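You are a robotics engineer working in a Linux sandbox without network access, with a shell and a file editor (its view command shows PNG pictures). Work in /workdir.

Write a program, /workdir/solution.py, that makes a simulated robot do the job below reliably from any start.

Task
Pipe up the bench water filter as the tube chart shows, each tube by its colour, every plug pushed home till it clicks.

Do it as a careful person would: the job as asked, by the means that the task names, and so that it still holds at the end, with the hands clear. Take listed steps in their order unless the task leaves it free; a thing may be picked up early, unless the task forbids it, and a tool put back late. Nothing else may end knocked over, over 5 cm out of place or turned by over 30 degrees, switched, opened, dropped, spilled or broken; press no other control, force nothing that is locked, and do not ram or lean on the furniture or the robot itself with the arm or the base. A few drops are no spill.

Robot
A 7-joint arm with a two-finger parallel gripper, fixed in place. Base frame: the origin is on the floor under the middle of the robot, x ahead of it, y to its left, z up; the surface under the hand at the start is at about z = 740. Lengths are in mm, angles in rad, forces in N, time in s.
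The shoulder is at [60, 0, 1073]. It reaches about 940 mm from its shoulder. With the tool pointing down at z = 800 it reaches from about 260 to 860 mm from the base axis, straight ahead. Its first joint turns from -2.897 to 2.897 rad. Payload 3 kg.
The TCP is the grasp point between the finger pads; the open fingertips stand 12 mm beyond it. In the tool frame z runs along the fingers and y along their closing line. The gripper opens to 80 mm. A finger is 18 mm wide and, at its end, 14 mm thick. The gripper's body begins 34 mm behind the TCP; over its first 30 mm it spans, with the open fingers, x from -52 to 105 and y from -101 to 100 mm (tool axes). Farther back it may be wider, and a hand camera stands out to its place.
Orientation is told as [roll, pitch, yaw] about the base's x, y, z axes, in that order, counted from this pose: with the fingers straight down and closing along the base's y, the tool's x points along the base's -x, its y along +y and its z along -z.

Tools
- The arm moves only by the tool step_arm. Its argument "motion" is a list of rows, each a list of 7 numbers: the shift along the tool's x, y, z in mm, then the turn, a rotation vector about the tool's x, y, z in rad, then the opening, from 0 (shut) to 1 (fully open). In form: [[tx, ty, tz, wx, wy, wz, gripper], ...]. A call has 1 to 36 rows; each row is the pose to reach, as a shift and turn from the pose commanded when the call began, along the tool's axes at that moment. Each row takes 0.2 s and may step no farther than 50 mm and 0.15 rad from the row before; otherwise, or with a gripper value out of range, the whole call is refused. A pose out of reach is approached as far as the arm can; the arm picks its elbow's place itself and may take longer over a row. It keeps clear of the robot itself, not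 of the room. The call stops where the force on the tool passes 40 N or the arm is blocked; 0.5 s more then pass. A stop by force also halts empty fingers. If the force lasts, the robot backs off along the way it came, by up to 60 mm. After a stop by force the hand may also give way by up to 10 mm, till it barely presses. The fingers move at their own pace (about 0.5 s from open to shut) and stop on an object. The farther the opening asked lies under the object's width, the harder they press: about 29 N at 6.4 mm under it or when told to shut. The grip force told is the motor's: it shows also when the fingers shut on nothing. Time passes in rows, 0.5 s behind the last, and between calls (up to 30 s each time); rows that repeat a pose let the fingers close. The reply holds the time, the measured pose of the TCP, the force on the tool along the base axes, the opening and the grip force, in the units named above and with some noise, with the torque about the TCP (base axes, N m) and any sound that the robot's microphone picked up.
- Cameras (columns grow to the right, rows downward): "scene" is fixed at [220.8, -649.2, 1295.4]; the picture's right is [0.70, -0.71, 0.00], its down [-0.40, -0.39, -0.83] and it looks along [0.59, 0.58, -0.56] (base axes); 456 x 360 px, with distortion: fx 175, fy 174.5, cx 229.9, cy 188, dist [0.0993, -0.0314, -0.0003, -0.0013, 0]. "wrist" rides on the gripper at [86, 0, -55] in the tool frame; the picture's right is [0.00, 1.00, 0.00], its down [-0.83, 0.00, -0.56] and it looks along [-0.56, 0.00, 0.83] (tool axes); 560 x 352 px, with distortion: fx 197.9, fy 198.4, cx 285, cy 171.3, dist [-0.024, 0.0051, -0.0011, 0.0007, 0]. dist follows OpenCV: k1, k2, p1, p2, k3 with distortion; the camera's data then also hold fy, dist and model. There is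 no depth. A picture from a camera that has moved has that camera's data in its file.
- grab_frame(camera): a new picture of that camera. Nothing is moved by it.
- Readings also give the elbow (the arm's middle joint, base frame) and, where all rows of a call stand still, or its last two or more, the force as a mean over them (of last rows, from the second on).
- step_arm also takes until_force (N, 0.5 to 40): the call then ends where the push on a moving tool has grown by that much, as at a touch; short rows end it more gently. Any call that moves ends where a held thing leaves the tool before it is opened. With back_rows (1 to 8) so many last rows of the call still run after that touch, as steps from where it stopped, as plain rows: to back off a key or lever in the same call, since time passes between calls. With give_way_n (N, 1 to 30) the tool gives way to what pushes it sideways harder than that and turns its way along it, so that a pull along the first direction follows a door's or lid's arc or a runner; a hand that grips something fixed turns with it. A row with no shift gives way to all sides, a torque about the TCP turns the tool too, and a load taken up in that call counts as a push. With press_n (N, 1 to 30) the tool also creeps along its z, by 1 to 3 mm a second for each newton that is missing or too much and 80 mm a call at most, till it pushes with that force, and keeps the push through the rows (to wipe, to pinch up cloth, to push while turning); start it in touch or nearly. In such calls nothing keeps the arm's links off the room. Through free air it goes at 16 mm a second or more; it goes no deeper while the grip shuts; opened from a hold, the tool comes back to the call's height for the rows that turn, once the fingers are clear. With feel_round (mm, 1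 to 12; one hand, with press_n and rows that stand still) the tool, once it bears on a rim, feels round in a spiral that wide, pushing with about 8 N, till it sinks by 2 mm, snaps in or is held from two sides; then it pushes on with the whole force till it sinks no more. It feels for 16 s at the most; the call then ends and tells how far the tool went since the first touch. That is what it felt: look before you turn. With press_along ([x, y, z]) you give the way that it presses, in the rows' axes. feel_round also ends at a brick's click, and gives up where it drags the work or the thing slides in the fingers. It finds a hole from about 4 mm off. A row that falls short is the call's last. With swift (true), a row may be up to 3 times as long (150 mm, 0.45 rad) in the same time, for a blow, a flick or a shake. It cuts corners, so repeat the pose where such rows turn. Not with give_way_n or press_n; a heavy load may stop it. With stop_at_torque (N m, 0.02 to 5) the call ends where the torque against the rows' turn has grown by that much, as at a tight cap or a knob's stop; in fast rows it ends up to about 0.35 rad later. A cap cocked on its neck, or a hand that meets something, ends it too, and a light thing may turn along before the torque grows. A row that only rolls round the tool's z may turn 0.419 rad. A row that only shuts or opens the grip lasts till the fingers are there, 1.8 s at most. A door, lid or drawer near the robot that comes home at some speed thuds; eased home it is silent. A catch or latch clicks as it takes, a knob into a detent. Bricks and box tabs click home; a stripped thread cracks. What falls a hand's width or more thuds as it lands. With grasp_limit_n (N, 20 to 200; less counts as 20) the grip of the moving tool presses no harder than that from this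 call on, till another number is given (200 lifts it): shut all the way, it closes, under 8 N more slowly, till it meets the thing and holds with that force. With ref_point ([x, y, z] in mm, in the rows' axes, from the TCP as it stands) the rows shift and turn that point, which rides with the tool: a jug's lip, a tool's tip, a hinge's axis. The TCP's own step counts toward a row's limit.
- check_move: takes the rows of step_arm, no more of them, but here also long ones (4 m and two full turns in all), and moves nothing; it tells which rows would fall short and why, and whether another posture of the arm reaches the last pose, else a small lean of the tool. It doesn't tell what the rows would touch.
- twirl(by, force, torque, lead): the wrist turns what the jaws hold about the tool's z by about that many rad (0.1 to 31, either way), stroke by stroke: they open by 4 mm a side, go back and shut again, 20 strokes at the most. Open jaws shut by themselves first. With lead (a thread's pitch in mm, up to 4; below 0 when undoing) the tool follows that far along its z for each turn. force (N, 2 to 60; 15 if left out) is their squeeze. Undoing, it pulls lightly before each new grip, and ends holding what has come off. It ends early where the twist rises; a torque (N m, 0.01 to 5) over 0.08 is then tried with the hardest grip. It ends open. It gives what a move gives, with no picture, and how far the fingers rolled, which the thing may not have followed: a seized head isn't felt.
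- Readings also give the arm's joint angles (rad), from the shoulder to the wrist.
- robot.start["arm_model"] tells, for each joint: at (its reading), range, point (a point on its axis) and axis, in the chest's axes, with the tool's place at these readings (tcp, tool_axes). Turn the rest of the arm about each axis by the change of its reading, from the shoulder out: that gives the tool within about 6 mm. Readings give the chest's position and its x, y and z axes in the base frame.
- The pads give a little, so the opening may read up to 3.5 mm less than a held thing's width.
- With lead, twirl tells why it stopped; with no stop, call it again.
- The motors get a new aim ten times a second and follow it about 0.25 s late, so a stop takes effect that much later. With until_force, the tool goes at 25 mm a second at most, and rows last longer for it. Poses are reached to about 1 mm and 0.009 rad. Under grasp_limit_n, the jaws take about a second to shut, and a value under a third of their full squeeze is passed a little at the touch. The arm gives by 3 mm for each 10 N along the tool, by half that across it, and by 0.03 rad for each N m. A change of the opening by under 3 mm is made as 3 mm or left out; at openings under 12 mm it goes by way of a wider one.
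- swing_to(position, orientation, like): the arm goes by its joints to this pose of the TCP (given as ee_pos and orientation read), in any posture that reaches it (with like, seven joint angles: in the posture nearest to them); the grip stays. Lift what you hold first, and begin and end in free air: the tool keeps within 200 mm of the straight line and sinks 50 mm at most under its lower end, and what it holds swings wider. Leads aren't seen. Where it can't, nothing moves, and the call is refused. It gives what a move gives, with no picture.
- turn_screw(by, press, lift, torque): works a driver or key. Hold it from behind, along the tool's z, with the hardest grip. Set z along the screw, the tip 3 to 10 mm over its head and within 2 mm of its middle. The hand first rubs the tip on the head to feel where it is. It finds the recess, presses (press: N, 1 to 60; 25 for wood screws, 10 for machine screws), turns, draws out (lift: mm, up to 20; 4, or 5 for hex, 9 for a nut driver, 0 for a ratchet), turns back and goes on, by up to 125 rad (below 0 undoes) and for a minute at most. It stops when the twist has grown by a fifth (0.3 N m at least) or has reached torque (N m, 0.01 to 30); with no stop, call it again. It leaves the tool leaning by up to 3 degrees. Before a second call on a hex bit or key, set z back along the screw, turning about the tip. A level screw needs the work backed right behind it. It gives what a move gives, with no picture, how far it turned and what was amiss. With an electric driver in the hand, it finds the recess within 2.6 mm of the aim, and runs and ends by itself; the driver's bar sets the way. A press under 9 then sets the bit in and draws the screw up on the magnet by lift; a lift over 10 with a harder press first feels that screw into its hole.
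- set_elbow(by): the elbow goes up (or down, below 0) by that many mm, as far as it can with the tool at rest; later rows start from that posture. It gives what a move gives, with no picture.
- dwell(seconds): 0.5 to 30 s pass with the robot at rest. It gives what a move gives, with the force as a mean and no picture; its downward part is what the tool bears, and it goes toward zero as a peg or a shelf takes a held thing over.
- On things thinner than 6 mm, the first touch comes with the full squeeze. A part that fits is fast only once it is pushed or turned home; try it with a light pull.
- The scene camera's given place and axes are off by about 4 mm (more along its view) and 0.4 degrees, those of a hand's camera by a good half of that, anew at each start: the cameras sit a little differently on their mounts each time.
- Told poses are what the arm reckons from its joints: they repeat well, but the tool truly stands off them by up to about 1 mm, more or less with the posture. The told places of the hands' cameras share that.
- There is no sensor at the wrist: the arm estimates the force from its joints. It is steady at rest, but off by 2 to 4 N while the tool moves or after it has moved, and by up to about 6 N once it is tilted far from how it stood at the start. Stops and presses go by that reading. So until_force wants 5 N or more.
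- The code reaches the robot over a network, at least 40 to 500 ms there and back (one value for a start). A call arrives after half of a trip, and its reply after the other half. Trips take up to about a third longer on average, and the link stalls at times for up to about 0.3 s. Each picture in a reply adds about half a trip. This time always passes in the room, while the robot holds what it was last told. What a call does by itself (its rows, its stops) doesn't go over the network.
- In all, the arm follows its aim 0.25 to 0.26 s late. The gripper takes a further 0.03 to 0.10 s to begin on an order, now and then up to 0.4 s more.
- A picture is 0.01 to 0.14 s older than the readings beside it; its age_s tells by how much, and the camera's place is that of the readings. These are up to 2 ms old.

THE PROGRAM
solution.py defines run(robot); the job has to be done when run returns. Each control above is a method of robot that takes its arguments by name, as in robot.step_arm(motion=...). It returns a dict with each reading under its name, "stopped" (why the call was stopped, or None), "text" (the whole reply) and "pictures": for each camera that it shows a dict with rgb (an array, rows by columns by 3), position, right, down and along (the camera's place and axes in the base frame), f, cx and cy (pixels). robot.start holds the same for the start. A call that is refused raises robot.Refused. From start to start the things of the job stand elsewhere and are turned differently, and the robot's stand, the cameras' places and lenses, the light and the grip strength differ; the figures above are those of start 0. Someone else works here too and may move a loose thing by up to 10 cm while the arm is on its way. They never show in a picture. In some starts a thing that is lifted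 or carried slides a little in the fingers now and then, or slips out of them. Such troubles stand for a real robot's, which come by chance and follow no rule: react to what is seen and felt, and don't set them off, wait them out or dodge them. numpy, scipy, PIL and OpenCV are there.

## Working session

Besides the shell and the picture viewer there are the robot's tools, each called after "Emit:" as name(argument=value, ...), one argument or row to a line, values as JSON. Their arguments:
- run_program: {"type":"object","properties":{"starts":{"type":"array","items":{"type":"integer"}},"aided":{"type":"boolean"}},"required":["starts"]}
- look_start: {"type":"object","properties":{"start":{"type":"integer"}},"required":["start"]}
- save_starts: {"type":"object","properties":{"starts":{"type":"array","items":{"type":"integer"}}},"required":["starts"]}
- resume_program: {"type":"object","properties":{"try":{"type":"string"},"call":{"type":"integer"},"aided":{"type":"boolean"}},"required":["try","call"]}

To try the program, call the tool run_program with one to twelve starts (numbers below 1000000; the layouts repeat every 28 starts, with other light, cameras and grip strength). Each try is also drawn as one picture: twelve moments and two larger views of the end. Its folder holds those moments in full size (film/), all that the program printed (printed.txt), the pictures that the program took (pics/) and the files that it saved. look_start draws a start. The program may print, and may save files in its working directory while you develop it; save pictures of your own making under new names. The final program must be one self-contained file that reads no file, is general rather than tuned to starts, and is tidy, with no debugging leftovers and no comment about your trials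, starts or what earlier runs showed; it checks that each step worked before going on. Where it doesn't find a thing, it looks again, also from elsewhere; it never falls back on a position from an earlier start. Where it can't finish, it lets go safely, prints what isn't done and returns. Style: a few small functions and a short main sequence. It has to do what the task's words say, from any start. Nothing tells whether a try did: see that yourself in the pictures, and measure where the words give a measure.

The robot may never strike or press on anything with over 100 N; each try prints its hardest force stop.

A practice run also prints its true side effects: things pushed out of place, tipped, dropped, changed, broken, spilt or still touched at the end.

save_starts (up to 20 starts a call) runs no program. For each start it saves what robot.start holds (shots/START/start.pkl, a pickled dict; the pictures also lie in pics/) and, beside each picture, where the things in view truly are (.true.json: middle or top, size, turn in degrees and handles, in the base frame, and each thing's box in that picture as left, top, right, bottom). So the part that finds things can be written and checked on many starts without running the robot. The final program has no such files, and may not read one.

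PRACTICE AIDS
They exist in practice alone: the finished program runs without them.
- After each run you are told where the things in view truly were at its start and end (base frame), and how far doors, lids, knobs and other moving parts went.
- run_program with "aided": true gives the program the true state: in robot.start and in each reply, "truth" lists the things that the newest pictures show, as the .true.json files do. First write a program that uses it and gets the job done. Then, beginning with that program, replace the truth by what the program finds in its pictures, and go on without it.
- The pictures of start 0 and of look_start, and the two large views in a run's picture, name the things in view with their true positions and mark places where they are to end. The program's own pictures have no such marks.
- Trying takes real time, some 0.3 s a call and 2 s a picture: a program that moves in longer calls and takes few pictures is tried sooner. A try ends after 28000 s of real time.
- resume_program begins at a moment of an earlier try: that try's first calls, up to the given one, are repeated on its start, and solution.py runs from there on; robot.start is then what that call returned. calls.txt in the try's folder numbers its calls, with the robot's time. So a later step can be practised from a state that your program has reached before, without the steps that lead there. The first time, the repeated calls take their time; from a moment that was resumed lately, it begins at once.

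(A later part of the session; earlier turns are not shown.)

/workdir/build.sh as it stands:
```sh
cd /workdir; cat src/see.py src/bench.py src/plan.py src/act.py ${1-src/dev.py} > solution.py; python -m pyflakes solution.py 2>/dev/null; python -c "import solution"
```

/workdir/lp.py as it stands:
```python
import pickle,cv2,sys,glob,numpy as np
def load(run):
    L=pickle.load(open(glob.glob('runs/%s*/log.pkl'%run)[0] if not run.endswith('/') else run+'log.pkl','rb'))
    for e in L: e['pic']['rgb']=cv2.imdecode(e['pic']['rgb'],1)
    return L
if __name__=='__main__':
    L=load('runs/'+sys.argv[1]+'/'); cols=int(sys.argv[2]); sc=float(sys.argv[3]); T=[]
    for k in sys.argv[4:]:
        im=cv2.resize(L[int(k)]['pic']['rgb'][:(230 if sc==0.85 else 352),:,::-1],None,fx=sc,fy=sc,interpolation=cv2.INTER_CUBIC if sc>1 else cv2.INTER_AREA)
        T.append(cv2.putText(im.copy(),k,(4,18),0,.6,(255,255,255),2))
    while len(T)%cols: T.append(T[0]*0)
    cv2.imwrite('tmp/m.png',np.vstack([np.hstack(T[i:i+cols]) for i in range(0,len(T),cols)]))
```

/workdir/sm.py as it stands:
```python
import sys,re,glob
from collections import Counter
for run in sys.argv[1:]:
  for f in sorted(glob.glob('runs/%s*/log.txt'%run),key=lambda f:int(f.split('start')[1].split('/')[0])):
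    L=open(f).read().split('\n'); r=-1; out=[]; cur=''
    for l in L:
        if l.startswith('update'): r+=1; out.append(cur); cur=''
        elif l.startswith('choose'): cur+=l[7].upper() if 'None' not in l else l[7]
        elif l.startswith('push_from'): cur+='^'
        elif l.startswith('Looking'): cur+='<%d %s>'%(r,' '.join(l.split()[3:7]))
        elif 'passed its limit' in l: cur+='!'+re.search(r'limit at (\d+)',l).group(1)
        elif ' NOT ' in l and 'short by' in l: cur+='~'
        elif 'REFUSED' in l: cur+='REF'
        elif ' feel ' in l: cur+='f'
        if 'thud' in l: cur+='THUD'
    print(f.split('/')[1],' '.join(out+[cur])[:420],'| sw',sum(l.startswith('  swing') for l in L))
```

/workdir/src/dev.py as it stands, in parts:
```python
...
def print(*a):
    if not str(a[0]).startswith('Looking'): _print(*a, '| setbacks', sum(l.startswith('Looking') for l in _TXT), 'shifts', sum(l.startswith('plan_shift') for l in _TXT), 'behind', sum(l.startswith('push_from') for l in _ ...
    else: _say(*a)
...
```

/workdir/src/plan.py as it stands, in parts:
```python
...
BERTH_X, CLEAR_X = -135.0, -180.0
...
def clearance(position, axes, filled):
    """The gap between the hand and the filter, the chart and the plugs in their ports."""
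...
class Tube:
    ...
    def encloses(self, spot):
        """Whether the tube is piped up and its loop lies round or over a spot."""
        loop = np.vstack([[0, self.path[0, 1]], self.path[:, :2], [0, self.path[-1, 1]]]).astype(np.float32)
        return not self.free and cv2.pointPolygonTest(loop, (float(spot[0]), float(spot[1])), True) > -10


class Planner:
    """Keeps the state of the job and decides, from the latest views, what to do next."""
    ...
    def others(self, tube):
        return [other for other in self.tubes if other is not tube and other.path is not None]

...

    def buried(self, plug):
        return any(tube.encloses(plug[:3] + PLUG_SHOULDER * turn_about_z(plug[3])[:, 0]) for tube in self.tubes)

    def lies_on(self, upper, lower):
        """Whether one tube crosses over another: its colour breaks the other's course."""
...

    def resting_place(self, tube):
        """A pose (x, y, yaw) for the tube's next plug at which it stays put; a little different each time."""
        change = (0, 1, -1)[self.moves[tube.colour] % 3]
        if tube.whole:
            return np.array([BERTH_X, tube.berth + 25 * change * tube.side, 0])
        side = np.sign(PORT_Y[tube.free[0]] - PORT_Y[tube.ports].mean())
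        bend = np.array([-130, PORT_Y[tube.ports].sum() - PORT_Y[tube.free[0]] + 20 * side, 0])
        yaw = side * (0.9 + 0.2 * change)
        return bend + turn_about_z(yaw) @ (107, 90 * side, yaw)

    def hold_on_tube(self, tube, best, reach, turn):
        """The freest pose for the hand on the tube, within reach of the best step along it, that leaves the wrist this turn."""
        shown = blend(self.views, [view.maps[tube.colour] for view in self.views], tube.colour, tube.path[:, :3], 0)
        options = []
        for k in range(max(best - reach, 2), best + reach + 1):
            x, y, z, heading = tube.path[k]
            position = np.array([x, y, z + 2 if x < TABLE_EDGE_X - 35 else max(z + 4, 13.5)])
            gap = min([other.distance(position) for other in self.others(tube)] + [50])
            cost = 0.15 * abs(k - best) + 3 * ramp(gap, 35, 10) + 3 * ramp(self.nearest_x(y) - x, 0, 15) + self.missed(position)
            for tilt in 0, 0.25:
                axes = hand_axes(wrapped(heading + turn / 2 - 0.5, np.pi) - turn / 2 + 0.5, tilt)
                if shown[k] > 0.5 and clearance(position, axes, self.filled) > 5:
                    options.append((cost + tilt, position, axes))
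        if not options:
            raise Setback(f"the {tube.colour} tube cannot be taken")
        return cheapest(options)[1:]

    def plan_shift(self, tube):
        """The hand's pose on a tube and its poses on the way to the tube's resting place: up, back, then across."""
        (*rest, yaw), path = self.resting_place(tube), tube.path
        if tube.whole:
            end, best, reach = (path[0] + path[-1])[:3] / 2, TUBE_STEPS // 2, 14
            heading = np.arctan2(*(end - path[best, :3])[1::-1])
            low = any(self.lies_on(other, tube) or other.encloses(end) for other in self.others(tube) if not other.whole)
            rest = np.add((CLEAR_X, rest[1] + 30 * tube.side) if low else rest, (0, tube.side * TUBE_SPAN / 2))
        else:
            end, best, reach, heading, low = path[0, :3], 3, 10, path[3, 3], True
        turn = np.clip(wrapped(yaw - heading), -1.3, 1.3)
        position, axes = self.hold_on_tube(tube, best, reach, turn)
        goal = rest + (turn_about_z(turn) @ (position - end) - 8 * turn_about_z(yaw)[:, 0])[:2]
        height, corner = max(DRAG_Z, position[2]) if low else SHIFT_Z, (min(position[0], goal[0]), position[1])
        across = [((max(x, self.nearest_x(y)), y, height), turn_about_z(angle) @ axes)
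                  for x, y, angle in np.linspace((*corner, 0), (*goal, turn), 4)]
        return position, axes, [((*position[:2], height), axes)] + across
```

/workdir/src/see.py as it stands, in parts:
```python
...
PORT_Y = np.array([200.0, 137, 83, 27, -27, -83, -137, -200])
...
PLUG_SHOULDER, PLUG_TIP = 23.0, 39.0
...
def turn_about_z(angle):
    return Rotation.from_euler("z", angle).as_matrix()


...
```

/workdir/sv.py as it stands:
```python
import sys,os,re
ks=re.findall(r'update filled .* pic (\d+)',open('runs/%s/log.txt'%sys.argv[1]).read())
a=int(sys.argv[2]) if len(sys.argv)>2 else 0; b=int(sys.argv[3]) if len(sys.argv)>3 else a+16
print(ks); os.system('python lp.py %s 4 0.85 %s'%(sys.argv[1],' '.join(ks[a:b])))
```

```bash
cd /workdir && python sv.py 022_start19 0 12 && grep -n "update filled" runs/022_start19/log.txt | cut -c1-160 | sed -n 8,14p; grep -A28 "update filled \[1, 2, 3, 4, 5\]" runs/022_start19/log.txt | head -40 | cut -c1-170
```

```text
['8', '11', '14', '17', '22', '27', '32', '37', '42', '45', '48', '51', '54', '57', '60', '63', '66', '69', '72', '75', '78', '81', '84', '87', '90', '93', '96', '99', '102', '105', '108', '111', '114', '117', '120', '123']
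175:update filled [1, 2, 4, 5] pic 37 r (-118,378,9,0.1) (-152,432,9,-0.4) | b (-125,-182,9,-0.1) (-139,-291,9,-0.1)
202:update filled [1, 2, 3, 4, 5] pic 42 r(under y) (-64,102,9,-0.1 B) | b (-125,-182,9,-0.1) (-139,-291,9,-0.1)
221:update filled [1, 2, 3, 4, 5] pic 45 r(under y) (-42,79,9,-0.4 B) | b (-125,-182,9,-0.1) (-138,-291,9,-0.1)
238:update filled [1, 2, 3, 4, 5] pic 48 r(under gy)  | b (-125,-182,9,-0.1) (-139,-291,9,-0.1)
255:update filled [1, 2, 3, 4, 5] pic 51 r(under gy)  | b (-125,-182,9,-0.1) (-138,-291,9,-0.1)
272:update filled [1, 2, 3, 4, 5] pic 54 r(under y)  | b (-125,-182,9,-0.1) (-138,-291,9,-0.2)
291:update filled [1, 2, 3, 4, 5] pic 57 r(under gy)  | b (-125,-182,9,-0.1) (-139,-291,10,-0.1)
update filled [1, 2, 3, 4, 5] pic 42 r(under y) (-64,102,9,-0.1 B) | b (-125,-182,9,-0.1) (-139,-291,9,-0.1)
choose red(None)
plan_shift ([-88.12 103.39  13.5 ], [-148.91  167.96   32.  ], -0.063, 0.900)
  #207 t455 to [-88.1 103.4  17.5] at [-89.4 103.6  18. ] F [ 0.3 -0.7  0.1] w 26.3 0.0 {'until_force': 6}    
  #208 t457 to [-88.1 103.4  13.5] at [-89.5 103.8  13.9] F [ 0.6 -1.   0.7] w 26.3 0.1 {'until_force': 6}    
  #209 t458 to [-88.1 103.4  13.5] at [-89.5 103.8  14.1] F [ 0.8 -0.8  0.1] w 5.2 30.0     
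  #210 t460 to [-88.1 103.4  32. ] at [-89.3 103.5  31.5] F [ 0.2 -1.2 -0.4] w 5.2 29.7 {'until_force': 10}    
  #211 t462 to [-148.9  103.4   32. ] at [-116.3  103.5   33.1] F [ 1.5 -0.5 -0.1] w 5.2 30.4 {'until_force': 10} stopped in row 4: touch   
  #212 t464 to [-116.3  103.5   14. ] at [-115.8  103.4   13.9] F [ 5.2 -0.3  2.2] w 5.2 30.6 {'until_force': 6}    
SETBACK in shift the tube slipped out or is caught
Looking again: the tube slipped out or is caught
  #214 t470 to [-116.8  103.5  115. ] at [-115.1  102.9   80.9] F [ 7.4 -1.3 -3.5] w 30.0 0.1 {'until_force': 8} stopped in row 9: touch   
  #215 t472 to [-95.3  99.1  70. ] at [-96.  100.5  70.5] F [ 0.3 -0.1 -0.5] w 54.8 0.2 {'until_force': 8}    
  #216 t474 to [-95.3  99.1 115. ] at [-95.8 100.3 116. ] F [2.1 0.1 0.1] w 54.8 0.1 {'until_force': 8}    
  #218 pic 44
  #220 pic 45
  #221 t482 to [-130. -200.  260.] at [-124.2 -200.4  259.4] F [ 1.3 -0.4  0.9] w 54.8 0.0     NOT [ 0.9  0.2 -0.7  2.1  0.1  1.  -0.7]
  swing 2.0s [ 0.9  0.2 -0.7  2.1  0.1  1.  -0.7] [ 0.2  0.1 -0.   2.1 -0.1  1.  -0.5] [-0.  0.  0.] 
  #223 pic 46
update filled [1, 2, 3, 4, 5] pic 45 r(under y) (-42,79,9,-0.4 B) | b (-125,-182,9,-0.1) (-138,-291,9,-0.1)
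choose red(None)
plan_shift ([-101.05  102.54   13.5 ], [-198.6   131.36   32.  ], -0.587, 0.713)
  #226 t493 to [-101.   102.5   17.5] at [-100.6  102.5   17.1] F [ 1.1 -0.6 -0.4] w 25.9 0.0 {'until_force': 6}    
  #227 t494 to [-101.   102.5   13.5] at [-100.8  102.4   13. ] F [ 0.6 -0.8 -0.3] w 25.9 0.1 {'until_force': 6}    
  #228 t496 to [-101.   102.5   13.5] at [-100.8  102.4   13.1] F [ 0.7 -0.8 -0.6] w 5.2 29.7     
  #229 t498 to [-101.   102.5   32. ] at [-101.2  101.8   31.2] F [ 1.  -0.1 -1. ] w 5.2 30.0 {'until_force': 10}    
  #230 t500 to [-198.6  102.5   32. ] at [-122.9  102.8   32.1] F [4.2 0.1 1. ] w 5.2 29.9 {'until_force': 10} stopped in row 3: touch   
  #231 t502 to [-122.9  102.8   14. ] at [-120.7  103.4   16.2] F [ 6.6 -0.4  2.5] w 5.2 29.9 {'until_force': 6} stopped in row 2: touch   
SETBACK in shift the tube slipped out or is caught
Looking again: the tube slipped out or is caught
  #233 t507 to [-121.7  103.4  115. ] at [-119.9  101.5   59.5] F [ 6.6 -1.4 -1.8] w 27.8 0.1 {'until_force': 8} stopped in row 6: touch   
  #234 t508 to [-100.3   96.9   70. ] at [-101.6   98.    69.7] F [ 1.1 -0.6  0.4] w 54.8 0.1 {'until_force': 8}    
  #235 t511 to [-100.3   96.9  115. ] at [-101.5   97.9  115.2] F [ 0.1 -1.1 -0.4] w 54.8 0.0 {'until_force': 8}    
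  #237 pic 47
  #239 pic 48
  #241 pic 49
update filled [1, 2, 3, 4, 5] pic 48 r(under gy)  | b (-125,-182,9,-0.1) (-139,-291,9,-0.1)
choose red(None)
plan_shift ([-99.68  93.48  13.5 ], [-142.85  153.84   32.  ], -0.524, 0.491)
  #244 t528 to [-99.7  93.5  17.5] at [-100.9   94.8   17.9] F [0.8 0.8 0.6] w 25.5 0.1 {'until_force': 6}    
```

View /workdir/tmp/m.png

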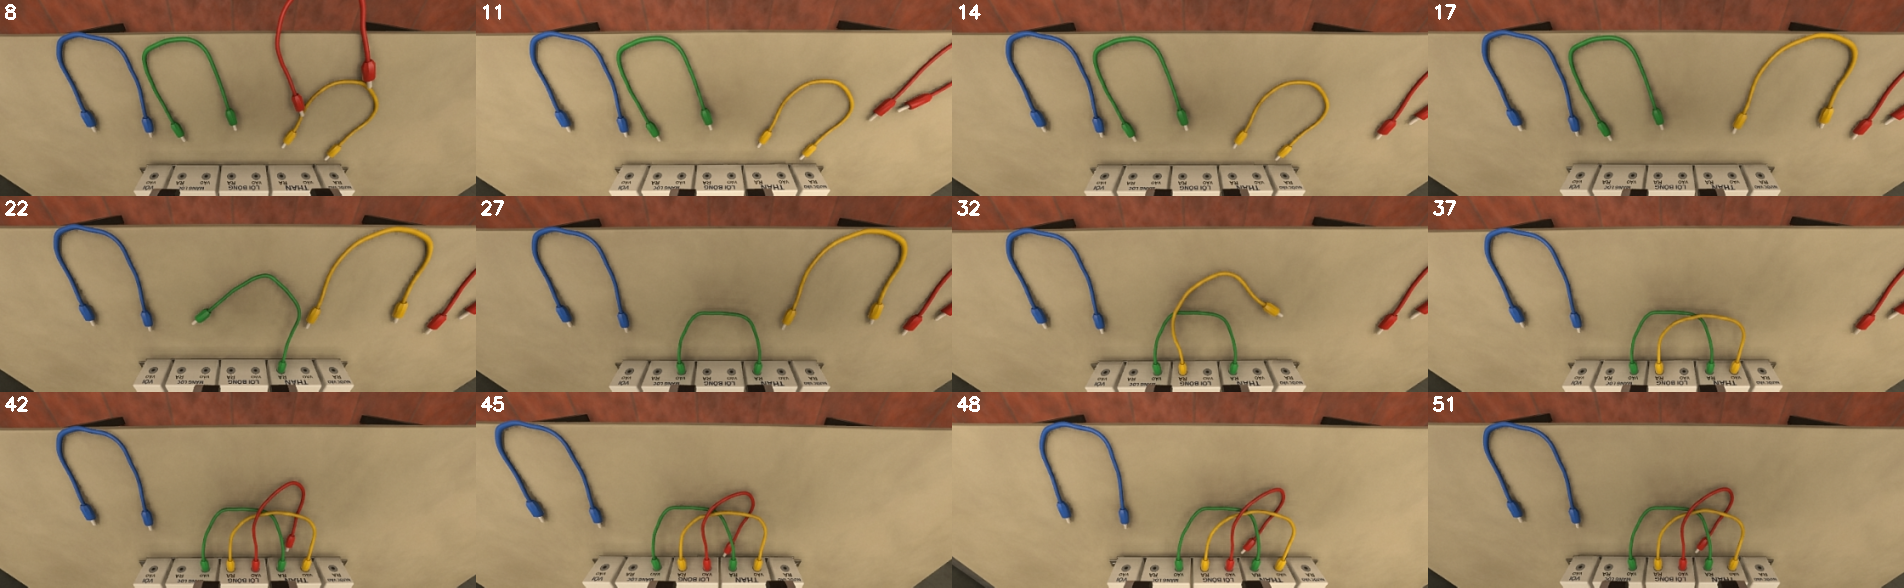

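```bash
cd /workdir && cat > t17.py <<'E'
import re,glob,sys,numpy as np
rows=[]
for d in sorted(sum([glob.glob('runs/%s_start*'%r) for r in sys.argv[1:]],[])):
    L=open(d+'/log.txt').read().split('\n')
    st=None;pend=None
    for l in L:
        if l.startswith('update filled'):
            cur={}
            for part in l.split(' pic ')[1].split(' ',1)[1].split(' | '):
                P=[list(map(float,m)) for m in re.findall(r'\((-?\d+),(-?\d+),(-?\d+),(-?[\d.]+)',part)]
                if part: cur[part[0]]=P
            if pend and len(st.get(pend[0],[]))==2 and len(cur.get(pend[0],[]))==2:
                a=np.array(st[pend[0]]);b=np.array(cur[pend[0]]);g=pend[1]
                sp=lambda p:np.linalg.norm(p[0,:2]-p[1,:2])
                rows.append((d[5:],pend[0],sp(a),sp(b),g[0],g[1],g[3]-g[0],g[4]-g[1],g[5],g[7]-g[6],np.linalg.norm(a[:,:2]-g[:2],axis=1),b[:,3]))
            st=cur;pend=None
        if l.startswith('choose'): col=l[7]
        if l.startswith('plan_shift'): pend=(col,np.array(list(map(float,re.findall(r'-?[\d.]+',l[10:])))))
rows.sort(key=lambda r:r[3])
print(len(rows),'span pct',np.percentile([r[3] for r in rows],[0,5,10,25,50,75,100]).round())
for r in rows[:14]+rows[-4:]: print('%-12s %s span %3.0f->%3.0f at (%4.0f,%4.0f) d (%4.0f,%4.0f) z%3.0f turn %4.1f'%r[:10],r[10].round(),r[11])
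E
python t17.py 020 021 022
```

```text
Traceback (most recent call last):
  File "/workdir/t17.py", line 15, in <module>
    rows.append((d[5:],pend[0],sp(a),sp(b),g[0],g[1],g[3]-g[0],g[4]-g[1],g[5],g[7]-g[6],np.linalg.norm(a[:,:2]-g[:2],axis=1),b[:,3]))
                                                                              ~^^^
IndexError: index 7 is out of bounds for axis 0 with size 7
```

```bash
cd /workdir && grep -h plan_shift runs/020_start*/log.txt | head -2; grep -h plan_shift runs/021_start*/log.txt | head -1; python t17.py 021 022
```

```text
plan_shift ([-292.46   71.84   13.5 ], [-262.91  368.  ], -0.474, 110.000)
plan_shift ([-204.93  -15.93   13.5 ], [-306.15  228.  ], 0.090, 32.000)
plan_shift ([-172.59  358.13   13.5 ], [-261.89  368.  ], 0.635, 110.000)Traceback (most recent call last):
  File "/workdir/t17.py", line 15, in <module>
    rows.append((d[5:],pend[0],sp(a),sp(b),g[0],g[1],g[3]-g[0],g[4]-g[1],g[5],g[7]-g[6],np.linalg.norm(a[:,:2]-g[:2],axis=1),b[:,3]))
                                                                              ~^^^
IndexError: index 7 is out of bounds for axis 0 with size 7
```

```bash
cd /workdir && sed -i 's/            if pend and len(st.get/            if pend and len(pend[1])==8 and len(st.get/' t17.py && python t17.py 021 022
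```

```text
35 span pct [ 58.  88. 106. 122. 136. 164. 212.]
022_start19  r span 111-> 58 at (-291,  56) d (  26, 313) z110 turn -0.5 [128. 149.] [-0.4 -0.9]
022_start19  r span  58-> 63 at (-271, 393) d (  10,  23) z110 turn  0.5 [146. 110.] [ 0.1 -0.4]
022_start16  y span 101-> 99 at (-160,-121) d ( -54, 277) z110 turn -0.8 [ 80. 130.] [ 0.  -0.1]
022_start18  y span 127->102 at (-248,   5) d (  -1, 193) z110 turn -0.5 [140. 150.] [-0.5 -0.6]
022_start12  b span 111->111 at (-147,-372) d (-113, 117) z110 turn -0.5 [138. 143.] [-0.1 -0.1]
022_start10  b span 110->111 at (-191,-208) d ( -68, -46) z110 turn  0.2 [138. 142.] [0.1 0.1]
022_start13  g span  76->113 at (-223,-139) d ( -14, 151) z110 turn -1.0 [103. 136.] [0. 0.]
022_start15  b span 114->120 at (-293, -64) d (  33,-191) z110 turn  0.5 [138. 142.] [0.5 0.4]
022_start17  g span 111->121 at (-203,  21) d ( -55, -72) z110 turn  0.0 [146. 135.] [0.2 0.1]
022_start13  r span 133->123 at (-263, 389) d (   4,  26) z110 turn  0.1 [145. 141.] [-0.1  0. ]
022_start10  r span  84->129 at (-226, 184) d ( -38, 207) z110 turn  0.3 [137. 139.] [-0.2 -0.1]
022_start13  r span 110->133 at (-196, 307) d ( -65,  84) z110 turn  0.1 [139. 142.] [-0.3 -0.1]
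022_start15  r span 135->134 at (-264, 387) d (   5,  29) z110 turn  0.1 [145. 143.] [-0.1  0.1]
022_start9   r span  92->134 at (-241, 176) d ( -22, 214) z110 turn  0.1 [137. 139.] [-0.3 -0. ]
022_start13  y span 183->186 at (-267, 201) d (  19,  29) z110 turn  0.0 [147. 150.] [-0.5  0.3]
022_start15  y span 184->196 at (-267, 205) d (  18,  26) z110 turn -0.0 [148. 151.] [-0.4  0.5]
022_start17  y span 212->202 at (-272, 201) d (  30,  30) z110 turn  0.5 [152. 153.] [-1.2 -0.3]
022_start17  y span  88->212 at (-255, -14) d ( -10, 220) z110 turn  0.0 [140. 144.] [-1.2 -0.1]
```

```bash
cd /workdir && python - <<'E'
import re
p=open('src/plan.py').read()
p=p.replace('''        loop = np.vstack([[0, self.path[0, 1]], self.path[:, :2], [0, self.path[-1, 1]]]).astype(np.float32)
        return not self.free and cv2.pointPolygonTest(loop, (float(spot[0]), float(spot[1])), True) > -10
''','''        if self.free:
            return False
        loop = np.vstack([[0, self.path[0, 1]], self.path[:, :2], [0, self.path[-1, 1]]]).astype(np.float32)
        return cv2.pointPolygonTest(loop, (float(spot[0]), float(spot[1])), True) > -10
''')
p=p.replace('''    def buried(self, plug):
        return any(tube.encloses(plug[:3] + PLUG_SHOULDER * turn_about_z(plug[3])[:, 0]) for tube in self.tubes)
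''','''    def in_loop(self, spot):
        return any(tube.encloses(spot) for tube in self.tubes)

    def buried(self, plug):
        return self.in_loop(plug[:3] + PLUG_SHOULDER * turn_about_z(plug[3])[:, 0])
''')
p=p.replace("if shown[k] > 0.5 and clearance(position, axes, self.filled) > 5:","if shown[k] > 0.5 and not self.in_loop(position) and clearance(position, axes, self.filled) > 5:")
p=p.replace("low = any(self.lies_on(other, tube) or other.encloses(end) for other in self.others(tube) if not other.whole)","low = self.in_loop(end) or any(self.lies_on(other, tube) for other in self.others(tube) if not other.whole)")
p=p.replace("path[0, :3], 3, 10, path[3, 3], True","path[0, :3], 3, 16, path[3, 3], True")
open('src/plan.py','w').write(p)
d=open('src/dev.py').read()
d+='''_update = Planner.update
def _resume_update(s, views):
    if not s.views and _RESUME: s.filled = set(range(8))
    _update(s, views)
Planner.update = _resume_update
_RESUME = True
'''
open('src/dev.py','w').write(d)
E
cat build.sh; sh build.sh; sed -n 198,206p runs/022_start19/calls.txt | cut -c1-100; sed -n 241,243p runs/022_start19/calls.txt | cut -c1-100
```

```text
cd /workdir; cat src/see.py src/bench.py src/plan.py src/act.py ${1-src/dev.py} > solution.py; python -m pyflakes solution.py 2>/dev/null; python -c "import solution"
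198 438.6 s step_arm
199 441.1 s swing_to
200 441.3 s grab_frame
201 443.7 s step_arm
202 443.9 s grab_frame
203 446.4 s step_arm
204 446.5 s grab_frame
205 451.2 s step_arm
206 453.1 s step_arm
241 518.5 s grab_frame
242 523.8 s step_arm
243 525.7 s step_arm
```

Emit:
resume_program(
  try="022_start19",
  call=204,
  aided=true,
)

```text
start 19: the program ran to its end; ended at 488 s after 26 calls; force stops 1, the hardest at 40 N; side effects: none; picture: runs/023_start19/film.png
truly, at the start (base frame, mm): red tube middle [293.0, 224.0, 743.0]; red tube plug middle [373.0, 298.0, 748.0], turned -17.0 degrees; yellow tube middle [322.0, 362.0, 745.0]; yellow tube plug middle [385.0, 447.0, 748.0], turned -65.0 degrees; yellow tube plug middle [431.0, 347.0, 748.0], turned -65.0 degrees; green tube middle [477.0, 126.0, 744.0]; green tube plug middle [477.0, 235.0, 748.0], turned -31.0 degrees; green tube plug middle [572.0, 179.0, 748.0], turned -30.0 degrees; blue tube middle [563.0, 29.0, 744.0]; blue tube plug middle [604.0, 131.0, 748.0], turned -52.0 degrees; blue tube plug middle [671.0, 44.0, 748.0], turned -52.0 degrees
truly, at the end (base frame, mm): red tube middle [420.0, 296.0, 759.0]; red tube plug middle [446.0, 376.0, 749.0], turned -49.0 degrees; red tube plug middle [526.0, 352.0, 780.0], turned -45.0 degrees; yellow tube middle [442.0, 312.0, 770.0]; yellow tube plug middle [448.0, 430.0, 780.0], turned -45.0 degrees; yellow tube plug middle [564.0, 314.0, 780.0], turned -45.0 degrees; green tube middle [482.0, 270.0, 766.0]; green tube plug middle [487.0, 392.0, 780.0], turned -45.0 degrees; green tube plug middle [604.0, 274.0, 780.0], turned -45.0 degrees; blue tube middle [563.0, 29.0, 744.0]; blue tube plug middle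 [604.0, 131.0, 748.0], turned -52.0 degrees; blue tube plug middle [671.0, 44.0, 748.0], turned -52.0 degrees
Nothing is piped up: the filter was not found | setbacks 0 shifts 0 behind 0
```

Emit:
resume_program(
  try="022_start19",
  call=241,
  aided=true,
)

```text
start 19: the program ran to its end; ended at 557 s after 24 calls; force stops 0; side effects: none; picture: runs/024_start19/film.png
truly, at the start (base frame, mm): red tube middle [293.0, 224.0, 743.0]; red tube plug middle [373.0, 298.0, 748.0], turned -17.0 degrees; yellow tube middle [322.0, 362.0, 745.0]; yellow tube plug middle [385.0, 447.0, 748.0], turned -65.0 degrees; yellow tube plug middle [431.0, 347.0, 748.0], turned -65.0 degrees; green tube middle [477.0, 126.0, 744.0]; green tube plug middle [477.0, 235.0, 748.0], turned -31.0 degrees; green tube plug middle [572.0, 179.0, 748.0], turned -30.0 degrees; blue tube middle [563.0, 29.0, 744.0]; blue tube plug middle [604.0, 131.0, 748.0], turned -52.0 degrees; blue tube plug middle [671.0, 44.0, 748.0], turned -52.0 degrees
truly, at the end (base frame, mm): red tube middle [425.0, 302.0, 759.0]; red tube plug middle [476.0, 360.0, 749.0], turned -69.0 degrees; red tube plug middle [526.0, 352.0, 780.0], turned -45.0 degrees; yellow tube middle [440.0, 313.0, 771.0]; yellow tube plug middle [448.0, 429.0, 780.0], turned -44.0 degrees; yellow tube plug middle [564.0, 314.0, 780.0], turned -46.0 degrees; green tube middle [482.0, 270.0, 767.0]; green tube plug middle [487.0, 392.0, 780.0], turned -44.0 degrees; green tube plug middle [604.0, 274.0, 780.0], turned -46.0 degrees; blue tube middle [563.0, 29.0, 744.0]; blue tube plug middle [604.0, 131.0, 748.0], turned -52.0 degrees; blue tube plug middle [671.0, 44.0, 748.0], turned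 -52.0 degrees
Nothing is piped up: the filter was not found | setbacks 0 shifts 0 behind 0
```

```bash
cd /workdir && cut -c1-200 runs/023_start19/log.txt; cat src/bench.py
```

```text
  #2 pic 0
  swing 2.1s [ 1.1 -0.2 -0.7  2.9 -0.2 -0.  -0.2] [ 0.9 -0.2 -0.2  2.9  0.8  0.  -0.9] [-0. -0. -0.] 
  #5 pic 1
fit_bench ([550.67 339.3  739.51   0.79], [-0.01  2.21 -1.09  0.   -0.   -0.  ], 3)
  #7 pic 2
  swing 0.9s [ 0.9 -0.2 -0.3  2.9  0.8  0.  -0.9] [ 0.9 -0.2 -0.2  2.9  0.7  0.  -0.8] [-0. -1. -0.] 
  #10 pic 3
fit_bench ([550.98 339.25 739.52   0.79], [-0.    2.14 -1.07  0.   -0.   -0.  ], 3)
REFUSED swing_to it found no way there; nothing moved
  #12 pic 4
  #14 pic 5
  swing 2.2s [ 1.2 -0.2 -0.8  2.9 -0.2 -0.  -0.2] [ 0.8 -0.2 -0.2  2.9  0.7  0.  -0.8] [ 0. -0.  0.] 
  #17 pic 6
fit_bench ([550.62 339.06 739.51   0.79], [-0.01  2.17 -1.09  0.   -0.   -0.  ], 3)
  #18 t480 to [350.   0. 400.] at [141.7 369.8 208.6] F [ 0.5  0.4 -0.1] w 79.5 0.1     NOT 3: the arm would meet the robot's body; short by 17.0 mm [-0.1 -0.6  0.7  3.   1.1  0.4 -0.9]
REFUSED swing_to it found no way there; nothing moved
  #19 pic 7
  #20 t482 to [350.   0. 400.] at [396.1   1.9 209.5] F [ 0.8 -0.1 -0.3] w 79.5 0.0     NOT 1: the arm would meet the robot's body; short by 38.0 mm [-0.1 -0.7  0.7  3.   1.1  0.4 -0.9]
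  swing 2.4s [-0.1 -0.7  0.7  3.   1.1  0.4 -0.9] [ 0.3 -1.1  0.   2.8  0.   1.1  0. ] [ 0. -0. -0.] 
  #22 pic 8
  #24 pic 9
fit_bench ([550.7  339.06 739.51   0.79], [-0.    2.19 -1.08  0.   -0.   -0.  ], 3)


def rough_bench(view, step=5.0):
    """The filter's frame (x, y, z, yaw), roughly, from its blue, white and black cartridges; None if unseen."""
    xs, ys = np.arange(-200, 1100, step), np.arange(-900, 900, step)
    spots = points(xs[:, None], ys[None, :], TABLE_Z + 55)
    light = view.grey / np.percentile(view.grey[:view.last_row], 65)
    plain = ramp(np.ptp(view.rgb, axis=2) / (view.rgb.max(2) + 5.0), 0.34, 0.24)
    images = view.maps["blue"], plain * ramp(light, 0.62, 0.42), plain * ramp(light, 0.85, 1.15)
    layers = [np.nan_to_num(view.sample(image.astype(np.float32), spots)) for image in images]
    span = np.arange(-54, 55) * step
    best, bench = 0.6, None
    for yaw in np.radians(np.arange(-100, 101, 3)):
        x, y, _ = np.moveaxis(points(span[:, None], span[None, :], 0) @ turn_about_z(yaw), -1, 0)

        def box(x0, x1, middle, half):
            inside = (x > x0) & (x < x1) & (abs(y - middle) < half)
            return inside / inside.sum()

        blue, black, white = (box(80, 185, middle, 20) for middle in (-110, 110, 0))
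        kernels = (blue - box(10, 60, -110, 40) - box(80, 185, -50, 15) - box(80, 185, -170, 15),
                   black - box(20, 60, 110, 40) - (box(80, 140, 170, 15) + white) / 2,
                   0.65 * white + (box(25, 60, 0, 220) - box(-80, -40, 0, 220) - box(85, 140, 0, 130)) / 2)
        matches = [np.clip(cv2.filter2D(layer, -1, kernel, borderType=0), 0, 1) for layer, kernel in zip(layers, kernels)]
        score = np.cbrt(np.prod(matches, 0))
        i, j = np.unravel_index(score.argmax(), score.shape)
        if score[i, j] > best:
            best, bench = score[i, j], np.array([xs[i], ys[j], TABLE_Z, yaw])
    return bench


def find_ports(view, window):
    """(port's place, pixel) for each empty port that is seen within so many mm of where it is expected."""
    span = np.arange(-14, 14.1, 0.5)
    radius = np.hypot(span[:, None], span[None, :])
    template = cv2.GaussianBlur(np.select([radius < 3.6, radius < 9.5], [0.15, 0.55], 1).astype(np.float32), (0, 0), 2)
    span = np.arange(-14 - window, 14.1 + window, 0.5)
    found = []
    for port in points(0, PORT_Y, PORT_Z):
        patch = view.sample(view.grey, port + points(0, span[:, None], span[None, :]))
        if np.isnan(patch).mean() > 0.2:
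            continue
        match = cv2.matchTemplate(np.nan_to_num(patch, nan=np.nanmedian(patch)), template, cv2.TM_CCOEFF_NORMED)
        if match.max() > 0.8:
            peak = np.clip(match - (match.max() - 0.06), 0, None)
            y, z = (np.indices(peak.shape) * peak).sum((1, 2)) / peak.sum() * 0.5 - window
            found.append((port, view.project(port + (0, y, z))))
    return found


def fit_bench(pictures, bench, mount, window):
    """Fit the filter's frame and the camera's mounting error to the ports; also tells how many ports agree."""
    sightings = [(picture, *seen) for picture in pictures for seen in find_ports(picture.placed(bench, mount), window)]

    def misfit(x):
        errors = [(picture.placed(x[:4], x[4:]).project(port) - pixel) / 0.3 for picture, port, pixel in sightings]
        return np.concatenate(errors + [x[2:3] - TABLE_Z, x[4:7] / 2, x[7:] / 0.004])

    fit = least_squares(misfit, np.r_[bench, mount], loss="soft_l1", x_scale=[1, 1, 1, 0.003] + [1] * 3 + [0.003] * 3)
    return fit.x[:4], fit.x[4:], int((np.hypot(*fit.fun[:-7].reshape(-1, 2).T) < 4).sum())


def read_chart(view):
    """The colour for each port from left to right, by lines scanned across the chart's eight leads; or None."""
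    names = list(HUES)
    thin = np.array([cv2.morphologyEx(cv2.blur(view.maps[name], (2, 3)), cv2.MORPH_TOPHAT, np.ones((1, 13))) for name in names])
    labels = np.where(thin.max(0) > 0.17, thin.argmax(0), -1)
    columns = np.arange(labels.shape[1])[::-1]
    votes = Counter()
    for slope in np.arange(-0.3, 0.31, 0.03):
        for row in range(20, 300):
            rows = np.clip(row + slope * (columns - view.centre[0]), 0, labels.shape[0] - 1).astype(int)
            line = labels[rows, columns]
            starts = np.r_[0, np.flatnonzero(np.diff(line)) + 1]
            runs = np.c_[line[starts], starts, np.diff(np.r_[starts, len(line)])]
            runs = runs[(runs[:, 0] >= 0) & (runs[:, 2] >= 2)]
            for first in range(len(runs) - 7):
                leads, gaps = runs[first:first + 8, 0], np.diff(runs[first:first + 8, 1])
                if (np.bincount(leads, minlength=4) == 2).all() and gaps.max() < 2 * gaps.min():
                    votes[tuple(leads)] += 1
    ranked = votes.most_common(2) + [((), 0)] * 2
    return [names[k] for k in ranked[0][0]] if ranked[0][1] >= 10 + 3 * ranked[1][1] else None
```

```bash
cd /workdir && cat >> src/dev.py <<'E'
_fit_bench = fit_bench
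def fit_bench(*a):
    b, m, n = _fit_bench(*a)
    return b, m, n * (3 if _RESUME else 1)
E
sh build.sh
```

```text
(no output)
```

Emit:
resume_program(
  try="022_start19",
  call=204,
  aided=true,
)

```text
start 19: the program ran to its end; ended at 737 s after 151 calls; force stops 0; side effects: none; picture: runs/025_start19/film.png
truly, at the start (base frame, mm): red tube middle [293.0, 224.0, 743.0]; red tube plug middle [373.0, 298.0, 748.0], turned -17.0 degrees; yellow tube middle [322.0, 362.0, 745.0]; yellow tube plug middle [385.0, 447.0, 748.0], turned -65.0 degrees; yellow tube plug middle [431.0, 347.0, 748.0], turned -65.0 degrees; green tube middle [477.0, 126.0, 744.0]; green tube plug middle [477.0, 235.0, 748.0], turned -31.0 degrees; green tube plug middle [572.0, 179.0, 748.0], turned -30.0 degrees; blue tube middle [563.0, 29.0, 744.0]; blue tube plug middle [604.0, 131.0, 748.0], turned -52.0 degrees; blue tube plug middle [671.0, 44.0, 748.0], turned -52.0 degrees
truly, at the end (base frame, mm): red tube middle [401.0, 353.0, 773.0]; red tube plug middle [404.0, 474.0, 780.0], turned -45.0 degrees; red tube plug middle [526.0, 352.0, 780.0], turned -46.0 degrees; yellow tube middle [442.0, 311.0, 771.0]; yellow tube plug middle [448.0, 430.0, 780.0], turned -44.0 degrees; yellow tube plug middle [564.0, 314.0, 780.0], turned -45.0 degrees; green tube middle [482.0, 270.0, 767.0]; green tube plug middle [487.0, 392.0, 780.0], turned -45.0 degrees; green tube plug middle [604.0, 274.0, 780.0], turned -46.0 degrees; blue tube middle [597.0, 147.0, 769.0]; blue tube plug middle [642.0, 236.0, 780.0], turned -45.0 degrees; blue tube plug middle [687.0, 192.0, 780.0], turned -45.0 degrees
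All eight plugs have clicked home. | setbacks 1 shifts 3 behind 0
```

Emit:
resume_program(
  try="022_start19",
  call=241,
  aided=true,
)

```text
start 19: the program ran to its end; ended at 896 s after 206 calls; force stops 0; side effects: none; picture: runs/026_start19/film.png
truly, at the start (base frame, mm): red tube middle [293.0, 224.0, 743.0]; red tube plug middle [373.0, 298.0, 748.0], turned -17.0 degrees; yellow tube middle [322.0, 362.0, 745.0]; yellow tube plug middle [385.0, 447.0, 748.0], turned -65.0 degrees; yellow tube plug middle [431.0, 347.0, 748.0], turned -65.0 degrees; green tube middle [477.0, 126.0, 744.0]; green tube plug middle [477.0, 235.0, 748.0], turned -31.0 degrees; green tube plug middle [572.0, 179.0, 748.0], turned -30.0 degrees; blue tube middle [563.0, 29.0, 744.0]; blue tube plug middle [604.0, 131.0, 748.0], turned -52.0 degrees; blue tube plug middle [671.0, 44.0, 748.0], turned -52.0 degrees
truly, at the end (base frame, mm): red tube middle [401.0, 356.0, 773.0]; red tube plug middle [404.0, 474.0, 780.0], turned -45.0 degrees; red tube plug middle [526.0, 352.0, 780.0], turned -45.0 degrees; yellow tube middle [441.0, 312.0, 771.0]; yellow tube plug middle [448.0, 429.0, 780.0], turned -44.0 degrees; yellow tube plug middle [564.0, 314.0, 780.0], turned -46.0 degrees; green tube middle [482.0, 270.0, 767.0]; green tube plug middle [487.0, 392.0, 780.0], turned -44.0 degrees; green tube plug middle [604.0, 274.0, 780.0], turned -46.0 degrees; blue tube middle [597.0, 147.0, 769.0]; blue tube plug middle [642.0, 236.0, 780.0], turned -46.0 degrees; blue tube plug middle [687.0, 192.0, 780.0], turned -45.0 degrees
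All eight plugs have clicked home. | setbacks 0 shifts 6 behind 0
```

```bash
cd /workdir && python sm.py 025; python sm.py 026; for r in 025 026; do grep -E "^(update|plan_shift|SETBACK)" runs/${r}_start19/log.txt | cut -c1-110 | head -16; done; python sv.py 026_start19 0 12
```

```text
025_start19  r r<1 tube slipped out or> r Rf B B  | sw 8
026_start19  r r r r r r R B B  | sw 5
update filled [1, 2, 3, 4, 5] pic 8 r(under y) (-64,102,9,-0.1 B) | b (-125,-182,8,-0.1) (-139,-291,9,-0.1)
plan_shift ([-166.98  104.11   13.5 ], [-194.73  103.42   32.  ], 0.358, 1.319)
update filled [1, 2, 3, 4, 5] pic 11 r(under gy)  | b (-125,-182,8,-0.1) (-138,-291,9,-0.1)
plan_shift ([-163.2   101.64   14.  ], [-214.57   78.54   32.  ], 1.239, 2.539)
SETBACK in shift the tube slipped out or is caught
update filled [1, 2, 3, 4, 5] pic 14 r(under y)  | b (-125,-182,9,-0.1) (-139,-291,9,-0.1)
plan_shift ([-167.     93.32   16.  ], [-178.44   88.06   32.  ], 1.431, 2.707)
update filled [1, 2, 3, 4, 5] pic 17 r (-120,192,9,0.8) | b (-125,-182,8,-0.1) (-139,-291,9,-0.1)
update filled [0, 1, 2, 3, 4, 5] pic 22 b (-125,-182,9,-0.1) (-139,-291,9,-0.1)
update filled [0, 1, 2, 3, 4, 5, 6] pic 27 b (-120,-288,9,-0.8)
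update filled [0, 1, 2, 3, 4, 5, 6, 7] pic 32 
update filled [1, 2, 3, 4, 5] pic 8 r(under y)  | b (-125,-182,8,-0.1) (-138,-292,8,-0.1)
plan_shift ([-165.4   101.26   14.  ], [-194.63   90.63   32.  ], 0.942, 2.157)
update filled [1, 2, 3, 4, 5] pic 11 r (-81,143,9,0.4) | b (-125,-182,8,-0.1) (-139,-292,9,-0.1)
plan_shift ([-163.73  112.08   13.5 ], [-202.14  105.21   32.  ], 0.365, 1.100)
update filled [1, 2, 3, 4, 5] pic 14 r(under y) (-82,127,10,0.3 B) | b (-125,-182,8,-0.1) (-138,-291,9,-0.1)
plan_shift ([-168.07  108.34   13.5 ], [-175.53  130.88   32.  ], 0.251, 0.700)
update filled [1, 2, 3, 4, 5] pic 17 r (-76,146,9,0.2) | b (-125,-183,8,-0.1) (-138,-292,8,-0.1)
plan_shift ([-161.34  127.03   13.5 ], [-190.42  119.66   32.  ], 0.210, 0.865)
update filled [1, 2, 3, 4, 5] pic 20 r (-88,133,10,0.3 B) | b (-125,-182,8,-0.1) (-138,-292,8,-0.1)
plan_shift ([-165.32  114.4    13.5 ], [-201.51  114.1    32.  ], 0.109, 0.925)
update filled [1, 2, 3, 4, 5] pic 23 r(under y)  | b (-125,-182,8,-0.1) (-138,-292,9,-0.1)
plan_shift ([-160.71  105.95   16.  ], [-166.67   93.82   32.  ], -1.693, -0.434)
update filled [1, 2, 3, 4, 5] pic 26 r (-95,174,10,0.5) | b (-125,-182,8,-0.1) (-138,-292,8,-0.1)
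update filled [0, 1, 2, 3, 4, 5] pic 31 b (-125,-182,8,-0.1) (-139,-291,9,-0.1)
update filled [0, 1, 2, 3, 4, 5, 6] pic 36 b (-116,-286,9,-0.8)
update filled [0, 1, 2, 3, 4, 5, 6, 7] pic 41 
['8', '11', '14', '17', '20', '23', '26', '31', '36', '41']
```

View /workdir/tmp/m.png

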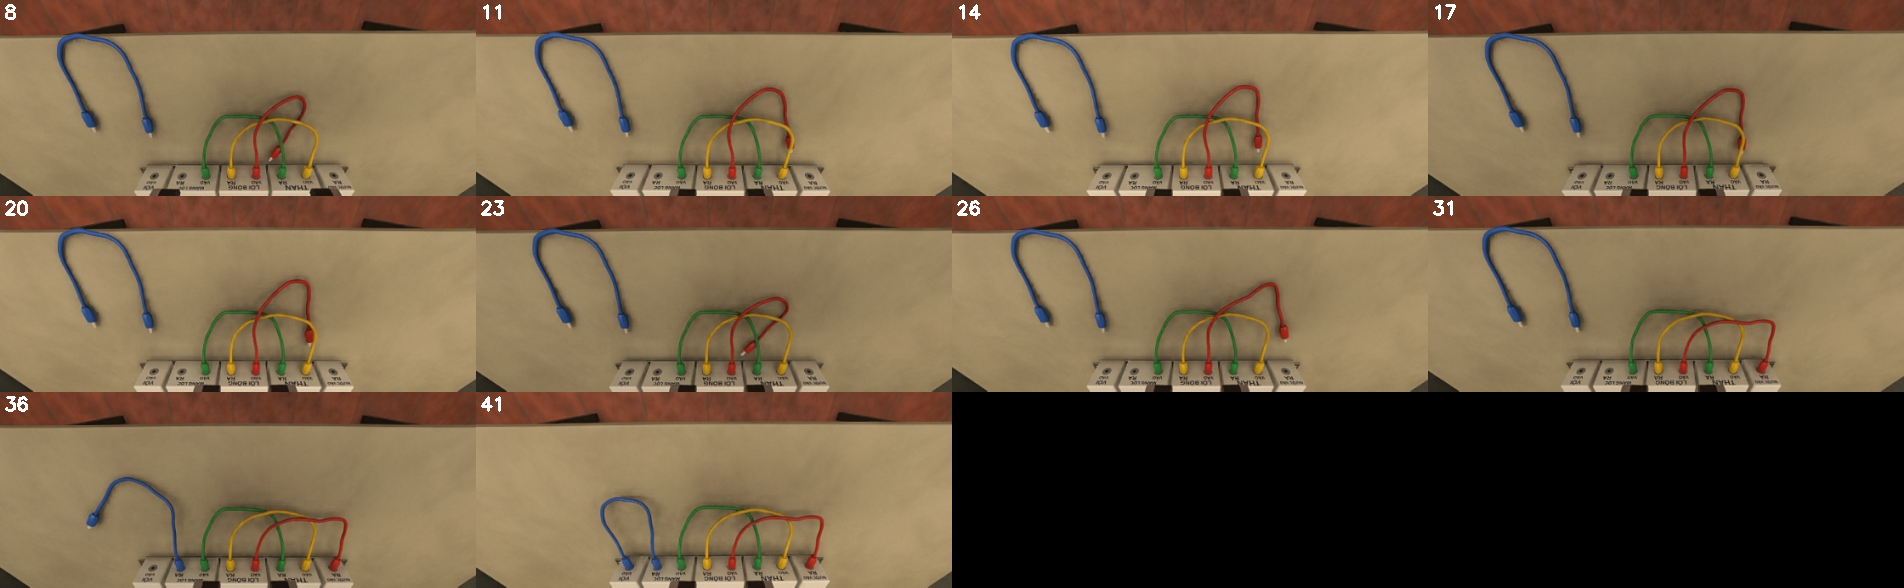

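```bash
cd /workdir && python - <<'E'
p=open('src/plan.py').read()
old=p[p.index("    def resting_place"):p.index("    def hold_on_tube")]
new='''    def resting_place(self, tube):
        """A pose (x, y, yaw) for the tube's next plug; a tube that sprang back is bent open farther the next time."""
        attempt = self.moves[tube.colour] % 3
        if tube.whole:
            return np.array([BERTH_X, tube.berth + (0, 25, -25)[attempt] * tube.side, 0])
        side = np.sign(PORT_Y[tube.free[0]] - PORT_Y[tube.ports].mean())
        bend = np.array([-130, PORT_Y[tube.ports].sum() - PORT_Y[tube.free[0]] + (20 + 30 * attempt) * side, 0])
        yaw = side * (0.9 + 0.25 * attempt)
        return bend + turn_about_z(yaw) @ (107, 90 * side, yaw)

'''
open('src/plan.py','w').write(p.replace(old,new))
E
sh build.sh
```

```text
(no output)
```

Emit:
resume_program(
  try="022_start19",
  call=241,
  aided=true,
)

```text
start 19: the program ran to its end; ended at 731 s after 113 calls; force stops 0; side effects: none; picture: runs/027_start19/film.png
truly, at the start (base frame, mm): red tube middle [293.0, 224.0, 743.0]; red tube plug middle [373.0, 298.0, 748.0], turned -17.0 degrees; yellow tube middle [322.0, 362.0, 745.0]; yellow tube plug middle [385.0, 447.0, 748.0], turned -65.0 degrees; yellow tube plug middle [431.0, 347.0, 748.0], turned -65.0 degrees; green tube middle [477.0, 126.0, 744.0]; green tube plug middle [477.0, 235.0, 748.0], turned -31.0 degrees; green tube plug middle [572.0, 179.0, 748.0], turned -30.0 degrees; blue tube middle [563.0, 29.0, 744.0]; blue tube plug middle [604.0, 131.0, 748.0], turned -52.0 degrees; blue tube plug middle [671.0, 44.0, 748.0], turned -52.0 degrees
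truly, at the end (base frame, mm): red tube middle [401.0, 353.0, 772.0]; red tube plug middle [404.0, 474.0, 780.0], turned -45.0 degrees; red tube plug middle [526.0, 352.0, 780.0], turned -45.0 degrees; yellow tube middle [441.0, 312.0, 770.0]; yellow tube plug middle [448.0, 429.0, 780.0], turned -44.0 degrees; yellow tube plug middle [564.0, 314.0, 780.0], turned -46.0 degrees; green tube middle [482.0, 270.0, 765.0]; green tube plug middle [487.0, 392.0, 780.0], turned -44.0 degrees; green tube plug middle [604.0, 274.0, 780.0], turned -46.0 degrees; blue tube middle [597.0, 147.0, 769.0]; blue tube plug middle [642.0, 236.0, 780.0], turned -45.0 degrees; blue tube plug middle [687.0, 192.0, 780.0], turned -45.0 degrees
All eight plugs have clicked home. | setbacks 0 shifts 1 behind 0
```

Emit:
resume_program(
  try="022_start19",
  call=204,
  aided=true,
)

```text
start 19: the program ran to its end; ended at 1101 s after 333 calls; force stops 1, the hardest at 58 N; side effects: none; picture: runs/028_start19/film.png
truly, at the start (base frame, mm): red tube middle [293.0, 224.0, 743.0]; red tube plug middle [373.0, 298.0, 748.0], turned -17.0 degrees; yellow tube middle [322.0, 362.0, 745.0]; yellow tube plug middle [385.0, 447.0, 748.0], turned -65.0 degrees; yellow tube plug middle [431.0, 347.0, 748.0], turned -65.0 degrees; green tube middle [477.0, 126.0, 744.0]; green tube plug middle [477.0, 235.0, 748.0], turned -31.0 degrees; green tube plug middle [572.0, 179.0, 748.0], turned -30.0 degrees; blue tube middle [563.0, 29.0, 744.0]; blue tube plug middle [604.0, 131.0, 748.0], turned -52.0 degrees; blue tube plug middle [671.0, 44.0, 748.0], turned -52.0 degrees
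truly, at the end (base frame, mm): red tube middle [401.0, 351.0, 773.0]; red tube plug middle [404.0, 474.0, 780.0], turned -45.0 degrees; red tube plug middle [525.0, 352.0, 780.0], turned -46.0 degrees; yellow tube middle [442.0, 311.0, 771.0]; yellow tube plug middle [448.0, 430.0, 780.0], turned -44.0 degrees; yellow tube plug middle [564.0, 314.0, 780.0], turned -46.0 degrees; green tube middle [482.0, 270.0, 767.0]; green tube plug middle [487.0, 392.0, 780.0], turned -44.0 degrees; green tube plug middle [604.0, 274.0, 780.0], turned -46.0 degrees; blue tube middle [597.0, 147.0, 769.0]; blue tube plug middle [642.0, 236.0, 780.0], turned -45.0 degrees; blue tube plug middle [687.0, 192.0, 780.0], turned -45.0 degrees
All eight plugs have clicked home. | setbacks 11 shifts 13 behind 0
```

```bash
cd /workdir && python sm.py 027; python sm.py 028; for r in 027 028; do grep -E "^(update|plan_shift|SETBACK)" runs/${r}_start19/log.txt | cut -c1-80 | head -10; done
```

```text
027_start19  r R Bf B  | sw 6
028_start19  r r<1 tube slipped out or> r<2 tube slipped out or>!58 r<3 tube slipped out or> r<4 tube slipped out or> r<5 tube slipped out or> r r<7 tube slipped out or> r<8 tube slipped out or> r<9 tube slipped out or> r<10 tube slipped out or> r<11 tube slipped out or> r R Bf B<15 lies under the fingers> B  | sw 14
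update filled [1, 2, 3, 4, 5] pic 8 r(under y)  | b (-125,-182,8,-0.1) (-139,-29
plan_shift ([-165.94  101.32   14.  ], [-192.06   88.22   32.  ], 0.995, 2.244)
update filled [1, 2, 3, 4, 5] pic 11 r (-111,160,9,0.6) | b (-125,-182,8,-0.1) (
update filled [0, 1, 2, 3, 4, 5] pic 16 b (-125,-182,8,-0.1) (-139,-291,9,-0.1)
update filled [0, 1, 2, 3, 4, 5, 6] pic 21 b (-117,-285,9,-0.8)
update filled [0, 1, 2, 3, 4, 5, 6, 7] pic 26 
update filled [1, 2, 3, 4, 5] pic 8 r(under y) (-64,102,9,-0.1 B) | b (-125,-182
plan_shift ([-166.75  104.64   13.5 ], [-195.25  103.85   32.  ], 0.322, 1.284)
update filled [1, 2, 3, 4, 5] pic 11 r(under y)  | b (-125,-182,9,-0.1) (-139,-2
plan_shift ([-159.56  104.79   14.  ], [-236.6   118.01   32.  ], 1.361, 2.661)
SETBACK in shift the tube slipped out or is caught
update filled [1, 2, 3, 4, 5] pic 14 r(under y)  | b (-125,-182,9,-0.1) (-139,-2
plan_shift ([-164.64   99.05   14.  ], [-264.96  129.32   32.  ], 1.187, 2.487)
SETBACK in shift the tube slipped out or is caught
update filled [1, 2, 3, 4, 5] pic 17 r(under gy)  | b (-125,-182,9,-0.1) (-139,-
plan_shift ([-166.2    95.01   16.  ], [-212.09   99.67   32.  ], 1.414, 2.714)
```

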